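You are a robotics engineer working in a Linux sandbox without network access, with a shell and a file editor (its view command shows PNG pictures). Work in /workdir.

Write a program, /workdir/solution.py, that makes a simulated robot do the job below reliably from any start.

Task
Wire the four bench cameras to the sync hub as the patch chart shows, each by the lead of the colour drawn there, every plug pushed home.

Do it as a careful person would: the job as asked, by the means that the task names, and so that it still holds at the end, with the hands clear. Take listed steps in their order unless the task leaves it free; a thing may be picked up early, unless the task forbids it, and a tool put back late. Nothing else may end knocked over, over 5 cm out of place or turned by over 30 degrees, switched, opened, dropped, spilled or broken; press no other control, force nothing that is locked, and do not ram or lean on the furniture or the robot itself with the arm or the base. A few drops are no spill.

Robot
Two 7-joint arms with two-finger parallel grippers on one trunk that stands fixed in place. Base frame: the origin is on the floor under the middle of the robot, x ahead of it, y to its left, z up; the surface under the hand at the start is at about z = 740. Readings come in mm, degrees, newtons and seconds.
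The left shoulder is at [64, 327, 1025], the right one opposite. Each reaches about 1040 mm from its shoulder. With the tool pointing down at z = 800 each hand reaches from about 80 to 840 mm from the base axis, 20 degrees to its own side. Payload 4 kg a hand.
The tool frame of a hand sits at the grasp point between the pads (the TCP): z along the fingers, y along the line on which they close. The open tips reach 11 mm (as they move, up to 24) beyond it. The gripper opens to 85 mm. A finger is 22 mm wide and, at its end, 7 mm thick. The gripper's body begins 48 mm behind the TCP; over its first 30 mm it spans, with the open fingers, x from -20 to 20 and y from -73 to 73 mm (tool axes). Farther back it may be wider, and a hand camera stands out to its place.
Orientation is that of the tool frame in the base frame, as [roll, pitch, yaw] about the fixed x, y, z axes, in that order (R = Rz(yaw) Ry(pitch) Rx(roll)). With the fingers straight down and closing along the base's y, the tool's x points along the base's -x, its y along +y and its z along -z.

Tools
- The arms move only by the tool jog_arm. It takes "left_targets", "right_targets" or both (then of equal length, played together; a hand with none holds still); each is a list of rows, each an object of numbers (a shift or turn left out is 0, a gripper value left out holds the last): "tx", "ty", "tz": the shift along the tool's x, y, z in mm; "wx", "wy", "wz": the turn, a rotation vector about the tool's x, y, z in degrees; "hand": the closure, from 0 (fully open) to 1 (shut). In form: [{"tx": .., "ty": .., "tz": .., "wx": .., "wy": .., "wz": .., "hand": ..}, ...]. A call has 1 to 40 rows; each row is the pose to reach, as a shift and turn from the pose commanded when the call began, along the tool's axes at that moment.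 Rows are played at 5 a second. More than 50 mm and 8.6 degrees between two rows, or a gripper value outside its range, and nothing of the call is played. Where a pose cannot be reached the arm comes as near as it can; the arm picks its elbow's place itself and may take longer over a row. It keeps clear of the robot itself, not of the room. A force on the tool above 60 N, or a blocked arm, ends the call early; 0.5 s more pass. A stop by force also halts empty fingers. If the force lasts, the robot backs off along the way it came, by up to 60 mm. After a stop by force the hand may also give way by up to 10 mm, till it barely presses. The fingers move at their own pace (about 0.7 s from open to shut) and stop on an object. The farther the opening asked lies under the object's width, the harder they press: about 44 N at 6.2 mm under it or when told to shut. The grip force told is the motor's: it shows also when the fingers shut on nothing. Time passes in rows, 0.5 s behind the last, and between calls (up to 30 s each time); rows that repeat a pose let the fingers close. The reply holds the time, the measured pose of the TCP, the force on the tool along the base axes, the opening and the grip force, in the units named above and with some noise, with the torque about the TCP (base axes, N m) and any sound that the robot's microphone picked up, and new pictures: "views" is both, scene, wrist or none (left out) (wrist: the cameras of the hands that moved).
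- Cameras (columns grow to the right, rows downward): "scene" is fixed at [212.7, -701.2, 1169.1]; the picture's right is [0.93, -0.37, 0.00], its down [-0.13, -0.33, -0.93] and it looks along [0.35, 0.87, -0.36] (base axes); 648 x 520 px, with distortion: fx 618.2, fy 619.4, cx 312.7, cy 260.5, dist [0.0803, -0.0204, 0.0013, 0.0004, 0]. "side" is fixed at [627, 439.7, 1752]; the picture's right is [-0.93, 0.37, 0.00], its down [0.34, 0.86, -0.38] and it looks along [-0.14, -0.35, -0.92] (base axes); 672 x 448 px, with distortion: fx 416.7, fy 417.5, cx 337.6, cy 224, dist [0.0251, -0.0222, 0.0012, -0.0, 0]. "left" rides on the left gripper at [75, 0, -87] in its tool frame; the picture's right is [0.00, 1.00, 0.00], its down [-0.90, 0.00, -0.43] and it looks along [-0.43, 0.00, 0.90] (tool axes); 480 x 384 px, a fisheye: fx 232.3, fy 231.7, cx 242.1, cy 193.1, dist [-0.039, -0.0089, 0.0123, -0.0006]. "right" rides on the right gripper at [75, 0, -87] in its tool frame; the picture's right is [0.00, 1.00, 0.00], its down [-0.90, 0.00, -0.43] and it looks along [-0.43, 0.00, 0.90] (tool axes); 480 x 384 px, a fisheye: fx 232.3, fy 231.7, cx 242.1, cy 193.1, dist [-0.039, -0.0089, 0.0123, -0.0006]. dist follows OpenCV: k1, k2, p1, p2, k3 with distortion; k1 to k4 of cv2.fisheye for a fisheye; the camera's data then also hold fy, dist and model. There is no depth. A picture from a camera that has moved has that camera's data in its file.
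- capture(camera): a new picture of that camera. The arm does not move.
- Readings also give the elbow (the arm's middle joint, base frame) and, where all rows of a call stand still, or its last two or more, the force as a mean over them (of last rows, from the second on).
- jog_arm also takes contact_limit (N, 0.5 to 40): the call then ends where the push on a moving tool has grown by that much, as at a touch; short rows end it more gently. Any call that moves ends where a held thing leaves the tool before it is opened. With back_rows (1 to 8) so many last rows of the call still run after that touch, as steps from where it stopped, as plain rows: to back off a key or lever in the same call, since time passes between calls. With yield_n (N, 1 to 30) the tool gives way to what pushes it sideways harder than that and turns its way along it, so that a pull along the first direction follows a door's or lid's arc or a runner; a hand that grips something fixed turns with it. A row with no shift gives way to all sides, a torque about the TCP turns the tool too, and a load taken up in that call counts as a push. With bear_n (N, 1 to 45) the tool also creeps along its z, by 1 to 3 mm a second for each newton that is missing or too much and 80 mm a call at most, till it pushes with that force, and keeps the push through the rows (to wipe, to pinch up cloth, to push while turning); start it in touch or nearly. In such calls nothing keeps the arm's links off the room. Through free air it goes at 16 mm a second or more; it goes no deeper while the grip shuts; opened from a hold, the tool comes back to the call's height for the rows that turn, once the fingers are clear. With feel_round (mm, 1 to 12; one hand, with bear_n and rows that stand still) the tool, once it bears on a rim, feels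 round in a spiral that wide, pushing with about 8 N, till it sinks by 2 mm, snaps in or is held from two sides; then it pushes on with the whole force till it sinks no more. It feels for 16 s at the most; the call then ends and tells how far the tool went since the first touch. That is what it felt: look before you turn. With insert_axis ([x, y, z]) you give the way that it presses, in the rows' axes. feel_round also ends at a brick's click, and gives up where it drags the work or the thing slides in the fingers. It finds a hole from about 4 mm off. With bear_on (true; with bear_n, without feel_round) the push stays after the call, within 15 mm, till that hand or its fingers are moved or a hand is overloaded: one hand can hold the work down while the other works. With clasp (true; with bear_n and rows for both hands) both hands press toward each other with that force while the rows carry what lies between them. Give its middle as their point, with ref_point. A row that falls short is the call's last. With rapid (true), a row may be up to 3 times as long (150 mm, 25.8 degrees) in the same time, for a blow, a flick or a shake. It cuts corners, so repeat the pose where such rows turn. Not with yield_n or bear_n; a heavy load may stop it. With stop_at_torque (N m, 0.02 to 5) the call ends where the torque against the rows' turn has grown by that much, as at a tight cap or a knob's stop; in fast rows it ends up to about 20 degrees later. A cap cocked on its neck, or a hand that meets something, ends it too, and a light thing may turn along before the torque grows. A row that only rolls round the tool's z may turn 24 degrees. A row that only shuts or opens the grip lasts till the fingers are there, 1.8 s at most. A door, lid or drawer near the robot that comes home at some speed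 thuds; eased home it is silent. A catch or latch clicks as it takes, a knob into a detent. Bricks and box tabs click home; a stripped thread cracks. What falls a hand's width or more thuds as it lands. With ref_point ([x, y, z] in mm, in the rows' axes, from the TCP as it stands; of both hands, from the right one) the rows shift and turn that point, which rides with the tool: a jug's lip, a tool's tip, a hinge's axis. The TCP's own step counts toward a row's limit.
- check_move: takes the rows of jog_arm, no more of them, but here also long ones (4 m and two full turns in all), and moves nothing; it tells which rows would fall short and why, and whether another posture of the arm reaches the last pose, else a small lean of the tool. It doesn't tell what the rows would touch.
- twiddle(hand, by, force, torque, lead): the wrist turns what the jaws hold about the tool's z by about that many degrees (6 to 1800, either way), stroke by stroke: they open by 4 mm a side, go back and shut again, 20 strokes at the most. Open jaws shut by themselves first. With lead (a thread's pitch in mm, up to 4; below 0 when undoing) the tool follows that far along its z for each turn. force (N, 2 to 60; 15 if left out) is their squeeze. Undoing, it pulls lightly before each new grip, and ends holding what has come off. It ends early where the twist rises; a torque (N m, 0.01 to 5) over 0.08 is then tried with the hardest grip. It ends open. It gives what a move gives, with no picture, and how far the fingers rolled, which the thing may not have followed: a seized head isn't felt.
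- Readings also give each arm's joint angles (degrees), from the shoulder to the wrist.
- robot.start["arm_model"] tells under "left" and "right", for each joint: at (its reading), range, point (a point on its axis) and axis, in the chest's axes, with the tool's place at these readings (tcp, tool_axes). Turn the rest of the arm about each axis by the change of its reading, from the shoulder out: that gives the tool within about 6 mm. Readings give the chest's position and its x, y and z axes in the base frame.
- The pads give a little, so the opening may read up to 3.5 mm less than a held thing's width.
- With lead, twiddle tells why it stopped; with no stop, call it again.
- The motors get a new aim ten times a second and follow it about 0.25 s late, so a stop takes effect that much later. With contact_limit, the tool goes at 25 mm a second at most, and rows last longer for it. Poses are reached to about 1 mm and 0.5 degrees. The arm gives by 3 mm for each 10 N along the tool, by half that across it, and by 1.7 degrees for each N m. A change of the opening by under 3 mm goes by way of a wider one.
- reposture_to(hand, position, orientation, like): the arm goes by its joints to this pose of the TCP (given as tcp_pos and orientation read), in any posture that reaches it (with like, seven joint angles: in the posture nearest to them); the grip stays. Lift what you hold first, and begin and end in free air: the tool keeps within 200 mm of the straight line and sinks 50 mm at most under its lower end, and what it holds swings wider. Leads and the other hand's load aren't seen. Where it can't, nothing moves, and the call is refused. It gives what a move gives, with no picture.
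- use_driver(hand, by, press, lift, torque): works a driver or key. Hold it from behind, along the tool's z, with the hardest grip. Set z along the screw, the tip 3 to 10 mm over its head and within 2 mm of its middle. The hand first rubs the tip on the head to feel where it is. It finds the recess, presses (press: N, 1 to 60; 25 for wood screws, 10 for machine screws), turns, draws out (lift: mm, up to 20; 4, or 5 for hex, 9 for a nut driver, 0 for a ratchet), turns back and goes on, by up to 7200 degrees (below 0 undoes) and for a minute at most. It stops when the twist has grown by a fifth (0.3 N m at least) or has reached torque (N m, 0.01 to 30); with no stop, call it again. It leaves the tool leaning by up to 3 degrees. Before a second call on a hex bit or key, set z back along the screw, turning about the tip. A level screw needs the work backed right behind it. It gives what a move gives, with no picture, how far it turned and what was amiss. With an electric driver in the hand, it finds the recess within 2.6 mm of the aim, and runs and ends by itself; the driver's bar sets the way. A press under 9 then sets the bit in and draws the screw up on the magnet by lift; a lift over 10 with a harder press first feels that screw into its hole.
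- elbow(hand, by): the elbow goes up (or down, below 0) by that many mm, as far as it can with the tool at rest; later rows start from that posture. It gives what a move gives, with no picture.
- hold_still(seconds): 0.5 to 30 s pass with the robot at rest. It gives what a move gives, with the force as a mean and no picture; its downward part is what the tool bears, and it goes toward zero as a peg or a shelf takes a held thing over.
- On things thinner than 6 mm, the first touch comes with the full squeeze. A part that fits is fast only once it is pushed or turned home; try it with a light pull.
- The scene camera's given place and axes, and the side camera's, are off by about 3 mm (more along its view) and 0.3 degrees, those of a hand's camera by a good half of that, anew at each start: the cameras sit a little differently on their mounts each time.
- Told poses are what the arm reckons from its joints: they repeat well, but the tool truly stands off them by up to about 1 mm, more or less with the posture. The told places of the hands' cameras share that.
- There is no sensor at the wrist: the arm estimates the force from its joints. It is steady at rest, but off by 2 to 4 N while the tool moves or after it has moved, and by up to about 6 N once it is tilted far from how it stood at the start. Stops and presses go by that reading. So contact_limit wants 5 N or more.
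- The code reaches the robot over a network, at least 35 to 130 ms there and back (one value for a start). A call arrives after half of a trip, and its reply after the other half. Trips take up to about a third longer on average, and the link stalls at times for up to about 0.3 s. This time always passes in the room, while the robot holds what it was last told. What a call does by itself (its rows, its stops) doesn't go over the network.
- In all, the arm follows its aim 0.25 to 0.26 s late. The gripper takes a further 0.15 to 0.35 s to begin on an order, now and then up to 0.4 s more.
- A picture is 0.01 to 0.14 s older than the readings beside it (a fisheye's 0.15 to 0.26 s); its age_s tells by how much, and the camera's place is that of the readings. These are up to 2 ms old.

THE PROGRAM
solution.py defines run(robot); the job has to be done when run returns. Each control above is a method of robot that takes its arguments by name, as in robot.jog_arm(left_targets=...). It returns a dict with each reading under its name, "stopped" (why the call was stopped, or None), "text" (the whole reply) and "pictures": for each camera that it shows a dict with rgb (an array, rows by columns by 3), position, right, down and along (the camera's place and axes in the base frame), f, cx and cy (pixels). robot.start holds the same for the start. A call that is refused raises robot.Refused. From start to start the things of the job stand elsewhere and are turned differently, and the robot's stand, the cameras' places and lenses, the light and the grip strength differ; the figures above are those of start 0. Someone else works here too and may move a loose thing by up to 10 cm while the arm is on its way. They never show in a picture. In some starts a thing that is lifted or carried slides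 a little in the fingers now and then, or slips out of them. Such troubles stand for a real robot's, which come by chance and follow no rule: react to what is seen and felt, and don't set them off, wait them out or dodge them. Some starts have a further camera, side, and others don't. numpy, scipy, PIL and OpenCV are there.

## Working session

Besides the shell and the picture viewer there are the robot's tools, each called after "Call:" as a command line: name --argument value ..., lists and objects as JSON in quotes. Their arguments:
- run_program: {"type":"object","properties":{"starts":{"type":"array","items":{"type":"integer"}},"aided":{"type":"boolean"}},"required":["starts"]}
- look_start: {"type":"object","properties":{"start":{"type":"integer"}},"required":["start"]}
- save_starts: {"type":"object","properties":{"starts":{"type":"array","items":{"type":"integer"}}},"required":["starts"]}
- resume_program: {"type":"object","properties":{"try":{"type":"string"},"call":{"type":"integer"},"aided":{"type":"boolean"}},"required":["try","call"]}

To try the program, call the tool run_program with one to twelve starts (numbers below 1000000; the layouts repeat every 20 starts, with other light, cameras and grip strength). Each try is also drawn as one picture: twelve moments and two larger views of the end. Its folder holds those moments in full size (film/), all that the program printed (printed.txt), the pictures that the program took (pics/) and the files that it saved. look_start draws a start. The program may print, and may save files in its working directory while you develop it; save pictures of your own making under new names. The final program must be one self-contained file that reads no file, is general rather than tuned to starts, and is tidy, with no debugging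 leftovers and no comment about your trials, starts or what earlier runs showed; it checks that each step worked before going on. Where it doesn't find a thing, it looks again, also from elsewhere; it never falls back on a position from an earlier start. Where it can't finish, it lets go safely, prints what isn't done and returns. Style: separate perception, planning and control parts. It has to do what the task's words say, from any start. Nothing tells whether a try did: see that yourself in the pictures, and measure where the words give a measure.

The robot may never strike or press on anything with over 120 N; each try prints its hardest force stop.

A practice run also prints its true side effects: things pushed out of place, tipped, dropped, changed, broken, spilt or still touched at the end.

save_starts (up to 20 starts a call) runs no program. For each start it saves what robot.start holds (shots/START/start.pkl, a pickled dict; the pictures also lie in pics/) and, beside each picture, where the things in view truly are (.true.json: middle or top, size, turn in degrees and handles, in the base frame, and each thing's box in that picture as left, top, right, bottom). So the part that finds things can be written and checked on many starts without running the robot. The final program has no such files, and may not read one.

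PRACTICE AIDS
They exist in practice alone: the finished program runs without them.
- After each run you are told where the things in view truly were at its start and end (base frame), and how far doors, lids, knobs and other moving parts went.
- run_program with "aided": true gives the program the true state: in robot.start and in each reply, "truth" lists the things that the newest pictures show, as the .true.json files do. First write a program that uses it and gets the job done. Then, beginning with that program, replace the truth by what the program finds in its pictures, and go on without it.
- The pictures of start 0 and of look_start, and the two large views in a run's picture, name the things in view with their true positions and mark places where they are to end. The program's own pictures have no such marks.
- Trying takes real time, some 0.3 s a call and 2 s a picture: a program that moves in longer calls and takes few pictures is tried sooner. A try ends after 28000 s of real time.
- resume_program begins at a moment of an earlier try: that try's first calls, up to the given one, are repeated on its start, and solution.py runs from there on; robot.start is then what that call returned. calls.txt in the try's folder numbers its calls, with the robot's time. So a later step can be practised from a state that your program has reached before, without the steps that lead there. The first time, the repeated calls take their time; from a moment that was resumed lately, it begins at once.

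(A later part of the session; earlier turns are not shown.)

Call:
run_program --starts '[0,1,2,3,4,5,6,7,8,9]'

```text
start 0: the program ran to its end; ended at 27 s after 17 calls; force stops 0; side effects: none; picture: runs/006_start0/film.png
truly, at the start (base frame, mm): yellow patch lead middle [402.0, 71.0, 744.0]; yellow plug middle [516.0, 150.0, 746.0], turned -67.0 degrees; yellow plug middle [506.0, 99.0, 747.0], turned -55.0 degrees; red patch lead middle [470.0, -242.0, 743.0]; red plug middle [560.0, -149.0, 746.0], turned -62.0 degrees; red plug middle [598.0, -219.0, 746.0], turned -62.0 degrees; green patch lead middle [475.0, 428.0, 743.0]; green plug middle [604.0, 422.0, 746.0], turned -111.0 degrees; green plug middle [576.0, 347.0, 746.0], turned -111.0 degrees; blue patch lead middle [493.0, -32.0, 743.0]; blue plug middle [610.0, 23.0, 746.0], turned -79.0 degrees; blue plug middle [620.0, -56.0, 746.0], turned -83.0 degrees
truly, at the end (base frame, mm): yellow patch lead middle [402.0, 71.0, 744.0]; yellow plug middle [516.0, 150.0, 746.0], turned -67.0 degrees; yellow plug middle [506.0, 99.0, 747.0], turned -55.0 degrees; red patch lead middle [470.0, -242.0, 743.0]; red plug middle [560.0, -149.0, 746.0], turned -62.0 degrees; red plug middle [598.0, -219.0, 746.0], turned -62.0 degrees; green patch lead middle [475.0, 428.0, 743.0]; green plug middle [604.0, 422.0, 746.0], turned -111.0 degrees; green plug middle [576.0, 347.0, 746.0], turned -111.0 degrees; blue patch lead middle [493.0, -32.0, 743.0]; blue plug middle [610.0, 23.0, 746.0], turned -79.0 degrees; blue plug middle [620.0, -56.0, 746.0], turned -83.0 degrees; patch chart middle [935.0, 103.0, 918.0], turned -92.0 degrees
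7.6 [-28.6  13.4 -38.8  88.9   8.5  80.9 169.4] None
[ 10.1   2.8 -23.2 112.5  23.8  43.5 132.6] [79.1, -332.9, 1445.0]
[ -2.7   3.7 -36.6 112.2  25.4  43.9 131. ] [82.9, 338.2, 1444.9]
hub 0.8465636243311209 [657.75  77.25 781.7 ] -0.0 2.13303627
[-18.5  26.4 -29.5 107.   28.2  32.3 152.1] [232.9, 394.0, 1403.0]
[-13.8  30.1 -32.5  80.8  16.3  73.8 160.1] [261.2, 386.0, 1390.9]
[ -3.4   8.4 -19.2 110.5  44.2   9.1 134.9] [118.9, 339.0, 1441.3]
[ 10.   28.8 -19.7 100.4  30.4  37.5 131.9] [258.1, -300.9, 1395.1]
[  9.1  33.9 -25.2  72.5  14.1  76.4 146.1] [290.0, -298.8, 1376.1]
[ 35.6  15.8  -0.3 100.5  62.4  23.7 104.3] [155.9, -267.9, 1430.0]

start 1: the program ran to its end; ended at 19 s after 16 calls; force stops 0; side effects: none; picture: runs/006_start1/film.png
truly, at the start (base frame, mm): yellow patch lead middle [377.0, 61.0, 744.0]; yellow plug middle [476.0, 146.0, 746.0], turned -67.0 degrees; yellow plug middle [505.0, 73.0, 747.0], turned -70.0 degrees; red patch lead middle [374.0, -117.0, 744.0]; red plug middle [505.0, -123.0, 746.0], turned -110.0 degrees; red plug middle [474.0, -197.0, 746.0], turned -112.0 degrees; green patch lead middle [377.0, 412.0, 743.0]; green plug middle [500.0, 453.0, 746.0], turned -90.0 degrees; green plug middle [500.0, 373.0, 746.0], turned -90.0 degrees; blue patch lead middle [378.0, -4.0, 745.0]; blue plug middle [513.0, 15.0, 746.0], turned -99.0 degrees; blue plug middle [486.0, -68.0, 747.0], turned -102.0 degrees; patch chart middle [827.0, 162.0, 918.0], turned -86.0 degrees
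truly, at the end (base frame, mm): yellow patch lead middle [377.0, 61.0, 744.0]; yellow plug middle [476.0, 146.0, 746.0], turned -67.0 degrees; yellow plug middle [505.0, 73.0, 747.0], turned -70.0 degrees; red patch lead middle [374.0, -117.0, 744.0]; red plug middle [505.0, -123.0, 746.0], turned -110.0 degrees; red plug middle [474.0, -197.0, 746.0], turned -112.0 degrees; green patch lead middle [377.0, 412.0, 743.0]; green plug middle [500.0, 453.0, 746.0], turned -90.0 degrees; green plug middle [500.0, 373.0, 746.0], turned -90.0 degrees; blue patch lead middle [378.0, -4.0, 745.0]; blue plug middle [513.0, 15.0, 746.0], turned -99.0 degrees; blue plug middle [486.0, -68.0, 747.0], turned -102.0 degrees; patch chart middle [827.0, 162.0, 918.0], turned -86.0 degrees
[ 18.    2.2 -14.5 113.1  22.5  42.7 133.9] [76.1, -331.1, 1445.3]
[-11.1   4.2 -45.2 112.1  26.   44.1 131. ] [84.1, 342.1, 1445.0]
hub 0.8453487025212201 [559.5   77.25 781.7 ] -0.0 2.3514067799999996
[-26.2  15.7 -36.3 123.7  27.7  25.8 149.3] [156.1, 385.0, 1431.2]
[-23.4  18.3 -40.6  99.3  12.7  67.  159.2] [174.9, 386.8, 1426.1]
[-31.1  -6.3 -44.8 123.3   3.9   6.4 170.8] [13.0, 310.0, 1443.1]
[ 19.6  18.3 -13.2 116.6  28.5  31.3 125.7] [185.1, -290.9, 1425.2]
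[ 14.3  21.5 -19.4  91.    7.3  68.8 144.9] [208.9, -297.9, 1416.9]
[ 40.2   6.8  -6.8 112.   69.8  32.3  90.9] [100.8, -303.0, 1443.1]

start 2: the program ran to its end; ended at 19 s after 16 calls; force stops 0; side effects: none; picture: runs/006_start2/film.png
truly, at the start (base frame, mm): yellow patch lead middle [430.0, 35.0, 743.0]; yellow plug middle [528.0, 103.0, 746.0], turned -62.0 degrees; yellow plug middle [566.0, 32.0, 746.0], turned -62.0 degrees; red patch lead middle [319.0, -311.0, 741.0]; red plug middle [427.0, -240.0, 746.0], turned -75.0 degrees; red plug middle [448.0, -317.0, 746.0], turned -75.0 degrees; green patch lead middle [343.0, 305.0, 742.0]; green plug middle [473.0, 310.0, 746.0], turned -106.0 degrees; green plug middle [451.0, 233.0, 746.0], turned -106.0 degrees; blue patch lead middle [364.0, -89.0, 743.0]; blue plug middle [488.0, -52.0, 746.0], turned -91.0 degrees; blue plug middle [486.0, -132.0, 746.0], turned -91.0 degrees
truly, at the end (base frame, mm): yellow patch lead middle [430.0, 35.0, 743.0]; yellow plug middle [528.0, 103.0, 746.0], turned -62.0 degrees; yellow plug middle [566.0, 32.0, 746.0], turned -62.0 degrees; red patch lead middle [319.0, -311.0, 741.0]; red plug middle [427.0, -240.0, 746.0], turned -75.0 degrees; red plug middle [448.0, -317.0, 746.0], turned -75.0 degrees; green patch lead middle [343.0, 305.0, 742.0]; green plug middle [473.0, 310.0, 746.0], turned -106.0 degrees; green plug middle [451.0, 233.0, 746.0], turned -106.0 degrees; blue patch lead middle [364.0, -89.0, 743.0]; blue plug middle [488.0, -52.0, 746.0], turned -91.0 degrees; blue plug middle [486.0, -132.0, 746.0], turned -91.0 degrees; patch chart middle [863.0, -102.0, 918.0], turned -93.0 degrees
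[ -1.1   3.3 -34.8 112.4  24.8  43.6 131.6] [80.2, 337.1, 1445.1]
[-30.9   8.8 -69.8 111.8  34.9  47.  122.7] [105.0, -367.9, 1442.0]
hub 0.6894347281572475 [606.  -22.5 781.7] -0.5 2.08205965
[-26.9  28.1 -54.4 114.8  51.5  38.9 120.5] [228.9, -425.0, 1398.2]
[-20.7  30.4 -54.7  89.2  25.5  73.5 141.9] [252.0, -411.1, 1390.0]
[ -9.3   5.6 -38.7 114.8  70.7  19.1 101.9] [95.0, -343.1, 1444.0]
[ -2.7  22.5 -28.4 112.6  34.5  32.8 131.7] [217.9, 343.9, 1415.1]
[ -3.9  27.  -35.5  86.3  16.3  71.9 146.9] [247.1, 349.0, 1400.8]
[ 17.9   7.1 -16.6 112.   70.   22.   98.9] [110.0, 319.9, 1443.2]

start 3: the program ran to its end; ended at 20 s after 16 calls; force stops 0; side effects: none; picture: runs/006_start3/film.png
truly, at the start (base frame, mm): yellow patch lead middle [355.0, -39.0, 744.0]; yellow plug middle [455.0, 44.0, 746.0], turned -68.0 degrees; yellow plug middle [484.0, -32.0, 746.0], turned -69.0 degrees; red patch lead middle [313.0, -324.0, 743.0]; red plug middle [425.0, -259.0, 746.0], turned -78.0 degrees; red plug middle [441.0, -337.0, 746.0], turned -78.0 degrees; green patch lead middle [375.0, 374.0, 743.0]; green plug middle [499.0, 337.0, 746.0], turned -124.0 degrees; green plug middle [454.0, 271.0, 746.0], turned -124.0 degrees; blue patch lead middle [374.0, -176.0, 743.0]; blue plug middle [483.0, -108.0, 746.0], turned -77.0 degrees; blue plug middle [503.0, -185.0, 746.0], turned -76.0 degrees; patch chart middle [829.0, 27.0, 918.0], turned -96.0 degrees
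truly, at the end (base frame, mm): yellow patch lead middle [355.0, -39.0, 744.0]; yellow plug middle [455.0, 44.0, 746.0], turned -68.0 degrees; yellow plug middle [484.0, -32.0, 746.0], turned -69.0 degrees; red patch lead middle [313.0, -324.0, 743.0]; red plug middle [425.0, -259.0, 746.0], turned -78.0 degrees; red plug middle [441.0, -337.0, 746.0], turned -78.0 degrees; green patch lead middle [375.0, 374.0, 743.0]; green plug middle [499.0, 337.0, 746.0], turned -124.0 degrees; green plug middle [454.0, 271.0, 746.0], turned -124.0 degrees; blue patch lead middle [374.0, -176.0, 743.0]; blue plug middle [483.0, -108.0, 746.0], turned -77.0 degrees; blue plug middle [503.0, -185.0, 746.0], turned -76.0 degrees; patch chart middle [829.0, 27.0, 918.0], turned -96.0 degrees
[  3.5   3.  -29.6 112.6  23.8  43.2 132.9] [79.0, 335.1, 1445.0]
[-33.6  10.3 -74.  111.8  37.1  48.  120.7] [112.0, -376.9, 1440.0]
hub 0.8126509023228492 [558.75 -21.   781.7 ] -0.0 2.371907949
[-31.4  24.3 -59.7 121.7  51.6  37.  117.4] [199.0, -424.8, 1411.0]
[-25.7  25.7 -59.5  97.1  23.3  70.5 140.6] [216.0, -415.1, 1405.9]
[-40.3  -1.3 -68.6 119.9  64.1  16.  105.1] [41.9, -327.1, 1445.1]
[  1.5  16.6 -24.5 120.5  31.4  29.4 130.4] [178.0, 332.9, 1429.1]
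[ -1.9  20.  -31.8  95.2  11.3  68.  147.4] [200.0, 340.9, 1421.0]
[  9.8   2.3 -29.2 117.5  71.1  25.5  94. ] [75.0, 334.1, 1445.0]

start 4: the program ran to its end; ended at 20 s after 16 calls; force stops 0; side effects: none; picture: runs/006_start4/film.png
truly, at the start (base frame, mm): yellow patch lead middle [292.0, 196.0, 744.0]; yellow plug middle [410.0, 249.0, 746.0], turned -84.0 degrees; yellow plug middle [419.0, 169.0, 746.0], turned -84.0 degrees; red patch lead middle [332.0, -233.0, 743.0]; red plug middle [459.0, -211.0, 746.0], turned -98.0 degrees; red plug middle [448.0, -290.0, 746.0], turned -98.0 degrees; green patch lead middle [273.0, 305.0, 744.0]; green plug middle [381.0, 380.0, 746.0], turned -76.0 degrees; green plug middle [401.0, 297.0, 747.0], turned -73.0 degrees; blue patch lead middle [271.0, -26.0, 743.0]; blue plug middle [380.0, 43.0, 746.0], turned -75.0 degrees; blue plug middle [400.0, -34.0, 746.0], turned -75.0 degrees; patch chart middle [763.0, -2.0, 918.0], turned -75.0 degrees
truly, at the end (base frame, mm): yellow patch lead middle [292.0, 196.0, 744.0]; yellow plug middle [410.0, 249.0, 746.0], turned -84.0 degrees; yellow plug middle [419.0, 169.0, 746.0], turned -84.0 degrees; red patch lead middle [332.0, -233.0, 743.0]; red plug middle [459.0, -211.0, 746.0], turned -98.0 degrees; red plug middle [448.0, -290.0, 746.0], turned -98.0 degrees; green patch lead middle [273.0, 305.0, 744.0]; green plug middle [381.0, 380.0, 746.0], turned -76.0 degrees; green plug middle [401.0, 297.0, 747.0], turned -73.0 degrees; blue patch lead middle [271.0, -26.0, 743.0]; blue plug middle [380.0, 43.0, 746.0], turned -75.0 degrees; blue plug middle [400.0, -34.0, 746.0], turned -75.0 degrees; patch chart middle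 [763.0, -2.0, 918.0], turned -75.0 degrees
[  6.1   2.9 -27.1 112.5  23.8  43.2 132.8] [79.0, -334.0, 1444.9]
[-21.    5.8 -57.3 112.   30.1  45.2 126.8] [91.9, 350.9, 1444.0]
hub 0.7727669398069884 [509.25  79.5  781.7 ] -0.0 2.3722839589999998
[-38.8  11.2 -48.6 131.   27.9  24.2 148.5] [114.9, 384.2, 1438.0]
[-37.1  13.8 -55.  107.1  12.6  65.5 157.6] [131.0, 393.9, 1435.0]
[ -9.9 -13.6 -25.5 129.3   5.4   8.3 167. ] [-41.2, 318.1, 1433.1]
[ 13.7  14.8 -25.5 123.1  36.   32.  113.4] [163.0, -311.1, 1432.1]
[  2.8  19.1 -38.7  98.   12.7  67.5 135.2] [194.0, -330.1, 1424.1]
[ 27.3   3.7 -27.9 116.1  71.3  39.3  85.1] [83.9, -324.0, 1445.0]

start 5: the program ran to its end; ended at 36 s after 17 calls; force stops 0; side effects: none; picture: runs/006_start5/film.png
truly, at the start (base frame, mm): yellow patch lead middle [320.0, -71.0, 743.0]; yellow plug middle [418.0, 14.0, 746.0], turned -67.0 degrees; yellow plug middle [449.0, -60.0, 746.0], turned -67.0 degrees; red patch lead middle [271.0, -323.0, 743.0]; red plug middle [400.0, -323.0, 746.0], turned -106.0 degrees; red plug middle [376.0, -399.0, 746.0], turned -109.0 degrees; green patch lead middle [319.0, 221.0, 743.0]; green plug middle [434.0, 282.0, 746.0], turned -80.0 degrees; green plug middle [448.0, 203.0, 746.0], turned -80.0 degrees; blue patch lead middle [306.0, -166.0, 744.0]; blue plug middle [409.0, -111.0, 747.0], turned -86.0 degrees; blue plug middle [449.0, -198.0, 746.0], turned -89.0 degrees; patch chart middle [747.0, -43.0, 918.0], turned -88.0 degrees
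truly, at the end (base frame, mm): yellow patch lead middle [320.0, -71.0, 743.0]; yellow plug middle [418.0, 14.0, 746.0], turned -67.0 degrees; yellow plug middle [449.0, -60.0, 746.0], turned -67.0 degrees; red patch lead middle [271.0, -323.0, 743.0]; red plug middle [400.0, -323.0, 746.0], turned -106.0 degrees; red plug middle [376.0, -399.0, 746.0], turned -109.0 degrees; green patch lead middle [319.0, 221.0, 743.0]; green plug middle [434.0, 282.0, 746.0], turned -80.0 degrees; green plug middle [448.0, 203.0, 746.0], turned -80.0 degrees; blue patch lead middle [306.0, -166.0, 744.0]; blue plug middle [409.0, -111.0, 747.0], turned -86.0 degrees; blue plug middle [449.0, -198.0, 746.0], turned -89.0 degrees; patch chart middle [747.0, -43.0, 918.0], turned -88.0 degrees
16.2 [-45.2  35.6 -67.4  87.2  33.4  79.4 155.5] None
[ 14.3   2.6 -18.6 112.6  23.   43.2 133.4] [78.0, 330.9, 1445.1]
[-32.4   9.8 -72.3 111.6  36.2  47.9 121.4] [109.8, -373.9, 1440.1]
hub 0.8019692013464372 [508.5 -72.  781.7] -0.0 2.1000290990000003
[-49.5  16.6 -65.8 130.6  42.6  28.9 131.7] [127.9, -422.9, 1429.9]
[-46.9  22.9 -75.6 106.7  23.8  69.  143.6] [161.0, -452.0, 1415.0]
[-108.1   14.4 -139.6  128.2   73.5   24.6  102.5] [12.9, -421.0, 1432.9]
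[ 19.2  13.4 -17.8 124.   32.3  30.5 117.8] [152.1, 304.1, 1434.9]
[  7.7  16.6 -30.   99.3   8.8  66.3 139.9] [176.8, 319.9, 1429.0]
[ 23.3   2.8 -30.6 116.9  70.9  38.1  85.9] [78.1, 329.1, 1444.8]

start 6: the program ran to its end; ended at 18 s after 16 calls; force stops 0; side effects: none; picture: runs/006_start6/film.png
truly, at the start (base frame, mm): yellow patch lead middle [384.0, 15.0, 743.0]; yellow plug middle [478.0, 104.0, 746.0], turned -65.0 degrees; yellow plug middle [512.0, 31.0, 746.0], turned -65.0 degrees; red patch lead middle [303.0, -239.0, 744.0]; red plug middle [426.0, -243.0, 747.0], turned -114.0 degrees; red plug middle [405.0, -338.0, 746.0], turned -118.0 degrees; green patch lead middle [311.0, 288.0, 743.0]; green plug middle [429.0, 341.0, 746.0], turned -84.0 degrees; green plug middle [438.0, 261.0, 746.0], turned -84.0 degrees; blue patch lead middle [304.0, -117.0, 744.0]; blue plug middle [401.0, -25.0, 747.0], turned -62.0 degrees; blue plug middle [428.0, -100.0, 746.0], turned -64.0 degrees; patch chart middle [775.0, 73.0, 918.0], turned -90.0 degrees
truly, at the end (base frame, mm): yellow patch lead middle [384.0, 15.0, 743.0]; yellow plug middle [478.0, 104.0, 746.0], turned -65.0 degrees; yellow plug middle [512.0, 31.0, 746.0], turned -65.0 degrees; red patch lead middle [303.0, -239.0, 744.0]; red plug middle [426.0, -243.0, 747.0], turned -114.0 degrees; red plug middle [405.0, -338.0, 746.0], turned -118.0 degrees; green patch lead middle [311.0, 288.0, 743.0]; green plug middle [429.0, 341.0, 746.0], turned -84.0 degrees; green plug middle [438.0, 261.0, 746.0], turned -84.0 degrees; blue patch lead middle [304.0, -117.0, 744.0]; blue plug middle [401.0, -25.0, 747.0], turned -62.0 degrees; blue plug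 middle [428.0, -100.0, 746.0], turned -64.0 degrees; patch chart middle [775.0, 73.0, 918.0], turned -90.0 degrees
[  0.4   3.3 -33.1 112.2  24.4  43.8 132.6] [81.1, 336.0, 1445.1]
[-24.6   6.3 -61.1 112.1  30.7  45.1 126.6] [93.1, -355.1, 1444.0]
hub 0.6331882345956009 [558.  -21.  781.7] -0.5 2.16457377
[-24.7  20.1 -49.6 122.4  44.5  32.6 123.3] [184.1, -394.9, 1422.1]
[-23.6  23.9 -55.7  97.6  20.9  69.5 142.4] [209.0, -404.0, 1412.0]
[-34.3  -1.5 -63.1 120.2  64.7  16.3 103.7] [40.9, -328.1, 1445.1]
[ -1.1  17.  -27.5 120.4  33.2  29.7 129.4] [180.0, 338.1, 1428.0]
[ -4.3  20.8 -35.   94.9  12.6  68.3 146.8] [204.9, 346.9, 1420.0]
[  7.    2.4 -31.9 117.4  71.5  25.3  94.2] [75.1, 335.0, 1444.8]

start 7: the program ran to its end; ended at 19 s after 16 calls; force stops 0; side effects: none; picture: runs/006_start7/film.png
truly, at the start (base frame, mm): yellow patch lead middle [316.0, 31.0, 743.0]; yellow plug middle [433.0, 85.0, 746.0], turned -83.0 degrees; yellow plug middle [443.0, 6.0, 746.0], turned -83.0 degrees; red patch lead middle [360.0, -405.0, 743.0]; red plug middle [462.0, -325.0, 746.0], turned -70.0 degrees; red plug middle [489.0, -400.0, 746.0], turned -70.0 degrees; green patch lead middle [366.0, 182.0, 743.0]; green plug middle [489.0, 222.0, 746.0], turned -90.0 degrees; green plug middle [489.0, 142.0, 746.0], turned -90.0 degrees; blue patch lead middle [364.0, -188.0, 743.0]; blue plug middle [478.0, -126.0, 746.0], turned -79.0 degrees; blue plug middle [493.0, -204.0, 746.0], turned -79.0 degrees; patch chart middle [783.0, -93.0, 918.0], turned -90.0 degrees
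truly, at the end (base frame, mm): yellow patch lead middle [316.0, 31.0, 743.0]; yellow plug middle [433.0, 85.0, 746.0], turned -83.0 degrees; yellow plug middle [443.0, 6.0, 746.0], turned -83.0 degrees; red patch lead middle [360.0, -405.0, 743.0]; red plug middle [462.0, -325.0, 746.0], turned -70.0 degrees; red plug middle [489.0, -400.0, 746.0], turned -70.0 degrees; green patch lead middle [366.0, 182.0, 743.0]; green plug middle [489.0, 222.0, 746.0], turned -90.0 degrees; green plug middle [489.0, 142.0, 746.0], turned -90.0 degrees; blue patch lead middle [364.0, -188.0, 743.0]; blue plug middle [478.0, -126.0, 746.0], turned -79.0 degrees; blue plug middle [493.0, -204.0, 746.0], turned -79.0 degrees; patch chart middle [783.0, -93.0, 918.0], turned -90.0 degrees
[ -3.6   3.4 -37.2 112.4  24.9  43.6 131.6] [81.0, 338.0, 1445.0]
[-16.2   5.1 -51.4 111.8  27.9  44.6 129. ] [88.9, -346.1, 1443.9]
hub 0.6199290588362563 [559.5  -24.75 781.7 ] -0.0 2.1104119189999997
[-20.   18.1 -41.9 122.4  39.2  29.9 129.5] [177.0, -380.0, 1425.9]
[-21.5  22.6 -50.8  97.2  18.6  69.  146. ] [204.0, -395.1, 1415.1]
[-29.   -1.4 -56.9 120.1  62.4  15.7 107.2] [42.1, -330.1, 1444.9]
[ -2.8  18.  -31.1 119.8  36.   31.3 125.3] [185.9, 341.9, 1425.9]
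[ -6.4  21.6 -38.9  94.8  14.3  68.4 144. ] [210.0, 354.0, 1416.9]
[  5.5   3.1 -34.6 116.8  71.7  26.8  93.4] [80.0, 335.0, 1445.0]

start 8: the program ran to its end; ended at 20 s after 16 calls; force stops 0; side effects: none; picture: runs/006_start8/film.png
truly, at the start (base frame, mm): yellow patch lead middle [428.0, 35.0, 743.0]; yellow plug middle [553.0, 67.0, 746.0], turned -94.0 degrees; yellow plug middle [548.0, -13.0, 746.0], turned -94.0 degrees; red patch lead middle [462.0, -436.0, 743.0]; red plug middle [542.0, -335.0, 746.0], turned -57.0 degrees; red plug middle [587.0, -402.0, 746.0], turned -57.0 degrees; green patch lead middle [364.0, 312.0, 743.0]; green plug middle [487.0, 272.0, 746.0], turned -126.0 degrees; green plug middle [440.0, 207.0, 746.0], turned -126.0 degrees; blue patch lead middle [430.0, -138.0, 743.0]; blue plug middle [534.0, -61.0, 746.0], turned -71.0 degrees; blue plug middle [560.0, -137.0, 746.0], turned -71.0 degrees
truly, at the end (base frame, mm): yellow patch lead middle [428.0, 35.0, 743.0]; yellow plug middle [553.0, 67.0, 746.0], turned -94.0 degrees; yellow plug middle [548.0, -13.0, 746.0], turned -94.0 degrees; red patch lead middle [462.0, -436.0, 743.0]; red plug middle [542.0, -335.0, 746.0], turned -57.0 degrees; red plug middle [587.0, -402.0, 746.0], turned -57.0 degrees; green patch lead middle [364.0, 312.0, 743.0]; green plug middle [487.0, 272.0, 746.0], turned -126.0 degrees; green plug middle [440.0, 207.0, 746.0], turned -126.0 degrees; blue patch lead middle [430.0, -138.0, 743.0]; blue plug middle [534.0, -61.0, 746.0], turned -71.0 degrees; blue plug middle [560.0, -137.0, 746.0], turned -71.0 degrees; patch chart middle [876.0, -73.0, 918.0], turned -85.0 degrees
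[  2.8   3.1 -30.7 112.4  24.4  43.5 132.4] [80.0, 334.9, 1445.0]
[-31.2   9.1 -70.2 111.6  34.7  47.4 123. ] [107.1, -369.0, 1441.1]
hub 0.8327802447870696 [607.5 -24.  781.7] -0.0 2.07659575
[-27.5  28.8 -54.8 114.1  51.3  39.4 122. ] [232.0, -429.0, 1395.9]
[-20.9  31.  -54.9  88.6  26.   74.  142.5] [255.0, -413.1, 1388.0]
[ -9.5   5.8 -38.1 114.6  70.4  18.2 102.7] [97.0, -343.1, 1444.0]
[  0.3  22.1 -24.9 112.5  32.4  32.4 132.7] [215.9, 335.0, 1416.1]
[ -1.7  26.2 -32.1  86.6  14.2  71.1 147.7] [241.9, 342.1, 1403.9]
[ 22.    7.1 -12.6 111.7  68.4  22.4  99.6] [109.1, 315.9, 1442.0]

start 9: the program ran to its end; ended at 19 s after 16 calls; force stops 0; side effects: none; picture: runs/006_start9/film.png
truly, at the start (base frame, mm): yellow patch lead middle [460.0, 105.0, 743.0]; yellow plug middle [589.0, 110.0, 746.0], turned -106.0 degrees; yellow plug middle [567.0, 33.0, 746.0], turned -106.0 degrees; red patch lead middle [486.0, -136.0, 744.0]; red plug middle [613.0, -155.0, 746.0], turned -115.0 degrees; red plug middle [580.0, -227.0, 746.0], turned -116.0 degrees; green patch lead middle [537.0, 317.0, 743.0]; green plug middle [655.0, 371.0, 746.0], turned -83.0 degrees; green plug middle [664.0, 292.0, 746.0], turned -83.0 degrees; blue patch lead middle [486.0, -96.0, 744.0]; blue plug middle [602.0, -31.0, 746.0], turned -79.0 degrees; blue plug middle [613.0, -112.0, 747.0], turned -78.0 degrees
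truly, at the end (base frame, mm): yellow patch lead middle [460.0, 105.0, 743.0]; yellow plug middle [589.0, 110.0, 746.0], turned -106.0 degrees; yellow plug middle [567.0, 33.0, 746.0], turned -106.0 degrees; red patch lead middle [486.0, -136.0, 744.0]; red plug middle [613.0, -155.0, 746.0], turned -115.0 degrees; red plug middle [580.0, -227.0, 746.0], turned -116.0 degrees; green patch lead middle [537.0, 317.0, 743.0]; green plug middle [655.0, 371.0, 746.0], turned -83.0 degrees; green plug middle [664.0, 292.0, 746.0], turned -83.0 degrees; blue patch lead middle [486.0, -96.0, 744.0]; blue plug middle [602.0, -31.0, 746.0], turned -79.0 degrees; blue plug middle [613.0, -112.0, 747.0], turned -78.0 degrees; patch chart middle [941.0, -26.0, 918.0], turned -92.0 degrees
[ -7.6   4.  -41.7 112.2  25.9  43.7 130.8] [83.9, -339.9, 1445.0]
[ -0.2   3.4 -33.7 112.2  24.6  43.7 131.9] [82.0, 336.9, 1445.1]
hub 0.6838106385715681 [705.75  27.   781.7 ] -0.5 2.0964168790000004
[ -9.5  32.2 -27.6  96.7  30.5  37.7 146.9] [277.0, 373.0, 1383.1]
[ -5.   37.5 -30.8  67.9  18.5  79.4 156.5] [312.2, 358.0, 1361.0]
[ 10.5  15.6 -10.2 101.   47.6  12.8 129.7] [171.0, 315.2, 1429.9]
[ -5.6  34.6 -33.6  94.6  39.1  42.3 133.2] [293.8, -360.1, 1373.1]
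[ -1.8  40.5 -38.2  65.3  24.1  81.5 146.7] [330.1, -345.0, 1346.9]
[ 13.8  18.8 -17.2  97.   63.1  22.6 111.2] [191.0, -304.0, 1423.8]
```

```bash
cd /workdir; ls; ls parts dev runs; cat parts/10_geometry.py parts/20_view.py
```

```text
dev
parts
pics
runs
shots
solution.py
start0
view
dev:
ba0.py
ctl0.py
dbg_save.py
geo.py
kin0.py
m.py
mont.py
tex.py
truth.py

parts:
10_geometry.py
20_view.py
30_fixtures.py
70_arm.py

runs:
002_start0
003_start0
004_start0
005_start0
005_start19
006_start0
006_start1
006_start2
006_start3
006_start4
006_start5
006_start6
006_start7
006_start8
006_start9
"""Wire the bench cameras to the sync hub as the patch chart shows.

Lengths are in mm, angles in degrees, forces in N; places are in the base frame.
"""
import itertools
from dataclasses import dataclass, field

import cv2
import numpy as np
from scipy import ndimage
from scipy.optimize import least_squares, linear_sum_assignment
from scipy.spatial import cKDTree
from scipy.spatial.transform import Rotation

# ======================================================================================
# Geometry and the sizes of the parts
# ======================================================================================

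UP = np.array([0.0, 0.0, 1.0])
SIDES = {"left": 1, "right": -1}
TABLE_Z = 740.0

SOCKET_Z = TABLE_Z + 41.7
PORT_COUNT, PORT_PITCH, PORT_SIZE = 6, 34.0, (12.8, 8.8)
FRAME_OUTER, FRAME_INNER = (25.8, 22.6), (18.4, 15.0)  # white frame round a camera's socket
LETTERS = "ABCD"

# A plug's frame: origin in the middle of the body's front, x toward the nose, z up.
BODY_LENGTH, BODY_WIDTH, BODY_HEIGHT = 27.0, 15.0, 13.0
NOSE_LENGTH, BOOT_LENGTH, CABLE_RADIUS = 12.0, 14.0, 2.3

CAMERA_IN_TOOL = np.array([75.0, 0.0, -87.0])
FINGER_REACH, FINGER_WIDTH, FINGER_THICKNESS, FULL_OPENING = 24.3, 22.0, 7.0, 85.0


def unit(v):
    v = np.asarray(v, float)
    return v / (np.linalg.norm(v, axis=-1, keepdims=True) + 1e-12)


def wrap(angle):
    return (angle + 180.0) % 360.0 - 180.0


def turn(axes, angles):
    return Rotation.from_euler(axes, angles, degrees=True).as_matrix()


@dataclass
class Pose:
    """A place and the axes (columns) of a frame."""

    p: np.ndarray
    R: np.ndarray

    @staticmethod
    def level(p, yaw=0.0):
        return Pose(np.array(p, float), turn("z", yaw))

    @property
    def yaw(self):
        return float(np.degrees(np.arctan2(-self.R[0, 1], self.R[1, 1])))

    def __matmul__(self, other):
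        return Pose(self.world(other.p), self.R @ other.R)

    def inverse(self):
        return Pose(-self.p @ self.R, self.R.T)

    def world(self, points):
        return np.asarray(points, float) @ self.R.T + self.p

    def local(self, points):
        return (np.asarray(points, float) - self.p) @ self.R

    def shifted(self, x=0.0, y=0.0, z=0.0):
        return Pose(self.world([x, y, z]), self.R)

    def moved(self, by):
        return Pose(self.p + by, self.R)

    def gap(self, other):
        """Distance and angle to another pose."""
        angle = Rotation.from_matrix(self.R.T @ other.R).magnitude()
        return float(np.linalg.norm(self.p - other.p)), float(np.degrees(angle))

    def toward(self, other, share):
        spin = Rotation.from_matrix(self.R.T @ other.R).as_rotvec()
        return Pose(self.p + share * (other.p - self.p),
                    self.R @ Rotation.from_rotvec(share * spin).as_matrix())


def tool_axes(yaw, tilt):
    """Fingers down, leaning forward by tilt; the hand's camera looks toward yaw."""
    return turn("z", yaw) @ turn("y", 180.0 - tilt)


def tool_for_camera(place, yaw, tilt):
    """The tool pose that puts the hand's camera at a place."""
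    axes = tool_axes(yaw, tilt)
    return Pose(np.asarray(place, float) - axes @ CAMERA_IN_TOOL, axes)


def box_corners(xs, ys, zs):
    return np.array(list(itertools.product(xs, ys, zs)), float)


# ======================================================================================
# Perception: pictures
# ======================================================================================


class View:
    """One picture with its camera model; a hand's picture knows what the gripper hides."""

    def __init__(self, picture, tool=None, opening=FULL_OPENING):
        self.rgb = np.asarray(picture["rgb"], np.uint8)
        self.gray = self.rgb.astype(np.float32).mean(axis=2)
        u, _, vt = np.linalg.svd(np.array([picture[k] for k in ("right", "down", "along")], float))
        self.told = Pose(np.array(picture["position"], float), (u @ vt).T)
        self.pose = self.told
        self.focal = np.array([picture["f"], picture.get("fy", picture["f"])], float)
        self.centre = np.array([picture["cx"], picture["cy"]], float)
        self.dist = np.array(picture.get("dist", np.zeros(5)), float)
        self.fisheye = picture.get("model") == "fisheye"
        self.tool = tool
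        self.clear = self._clear_part(opening)

    def correct(self, mount):
        """Apply the camera's mounting error: a shift and a turn in its own axes."""
        spin = Rotation.from_rotvec(mount[3:], degrees=True).as_matrix()
        self.pose = self.told @ Pose(np.asarray(mount[:3], float), spin)
        return self

    def project(self, points):
        q = self.pose.local(points)
        x, y, z = q[..., 0], q[..., 1], q[..., 2]
        if self.fisheye:
            radius = np.hypot(x, y) + 1e-9
            angle = np.minimum(np.arctan2(radius, z), 1.5)
            scale = angle * np.polyval([*self.dist[3::-1], 1.0], angle * angle) / radius
            a, b = x * scale, y * scale
        else:
            k1, k2, p1, p2, k3 = self.dist
            x, y = (np.clip(v / np.maximum(z, 1e-3), -1.5, 1.5) for v in (x, y))
            r2 = x * x + y * y
            gain = 1 + r2 * (k1 + r2 * (k2 + r2 * k3))
            a = x * gain + 2 * p1 * x * y + p2 * (r2 + 2 * x * x)
            b = y * gain + 2 * p2 * x * y + p1 * (r2 + 2 * y * y)
        return np.stack([a, b], axis=-1) * self.focal + self.centre

    @staticmethod
    def read(image, pixels):
        """Values of an image at pixel places of any shape; zero outside it."""
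        pixels = np.asarray(pixels, np.float32)
        grid = pixels.reshape(-1, pixels.shape[-2], 2)
        values = cv2.remap(image, grid, None, cv2.INTER_LINEAR)
        return values.reshape(pixels.shape[:-1] + image.shape[2:])

    def sample(self, image, points):
        """Values of an image at points in the room, and whether the camera sees them."""
        pixels = self.project(points)
        return self.read(image, pixels), self.read(self.clear, pixels) > 0.99

    def _clear_part(self, opening):
        clear = np.ones(self.gray.shape, np.float32)
        if self.fisheye:
            rows, cols = np.indices(clear.shape)
            clear[np.hypot(cols - self.centre[0], rows - self.centre[1]) > 1.02 * self.focal[0]] = 0
        if self.tool is not None:
            for corners in gripper_parts(opening):
                edges = np.linspace(corners[:, None], corners[None], 5).reshape(-1, 3)
                hull = cv2.convexHull(self.project(self.tool.world(edges)).astype(np.int32))
                cv2.fillConvexPoly(clear, hull, 0.0)
        return clear


def gripper_parts(opening):
    """Convex pieces, in the tool frame, that enclose the gripper as its camera sees it."""
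    half = opening / 2
    tip = FINGER_REACH + 3.0 - 13.0 * (opening / FULL_OPENING) ** 2
    parts = [box_corners((-40, 40), (-45, 45), (-110, -70)),
             box_corners((-22, 22), (-40, 40), (-80, -47))]
    for sign in (1, -1):
        pad = box_corners((-13, 13), (half - 2.5, half + 18), (tip - 45, tip))
        link = np.vstack([box_corners((-22, 22), (half - 2.5, half + 36), (tip - 50, tip - 36)),
                          box_corners((-22, 22), (4, 75), (-80, -52))])
        parts += [pad * [1, sign, 1], link * [1, sign, 1]]
    return parts
```

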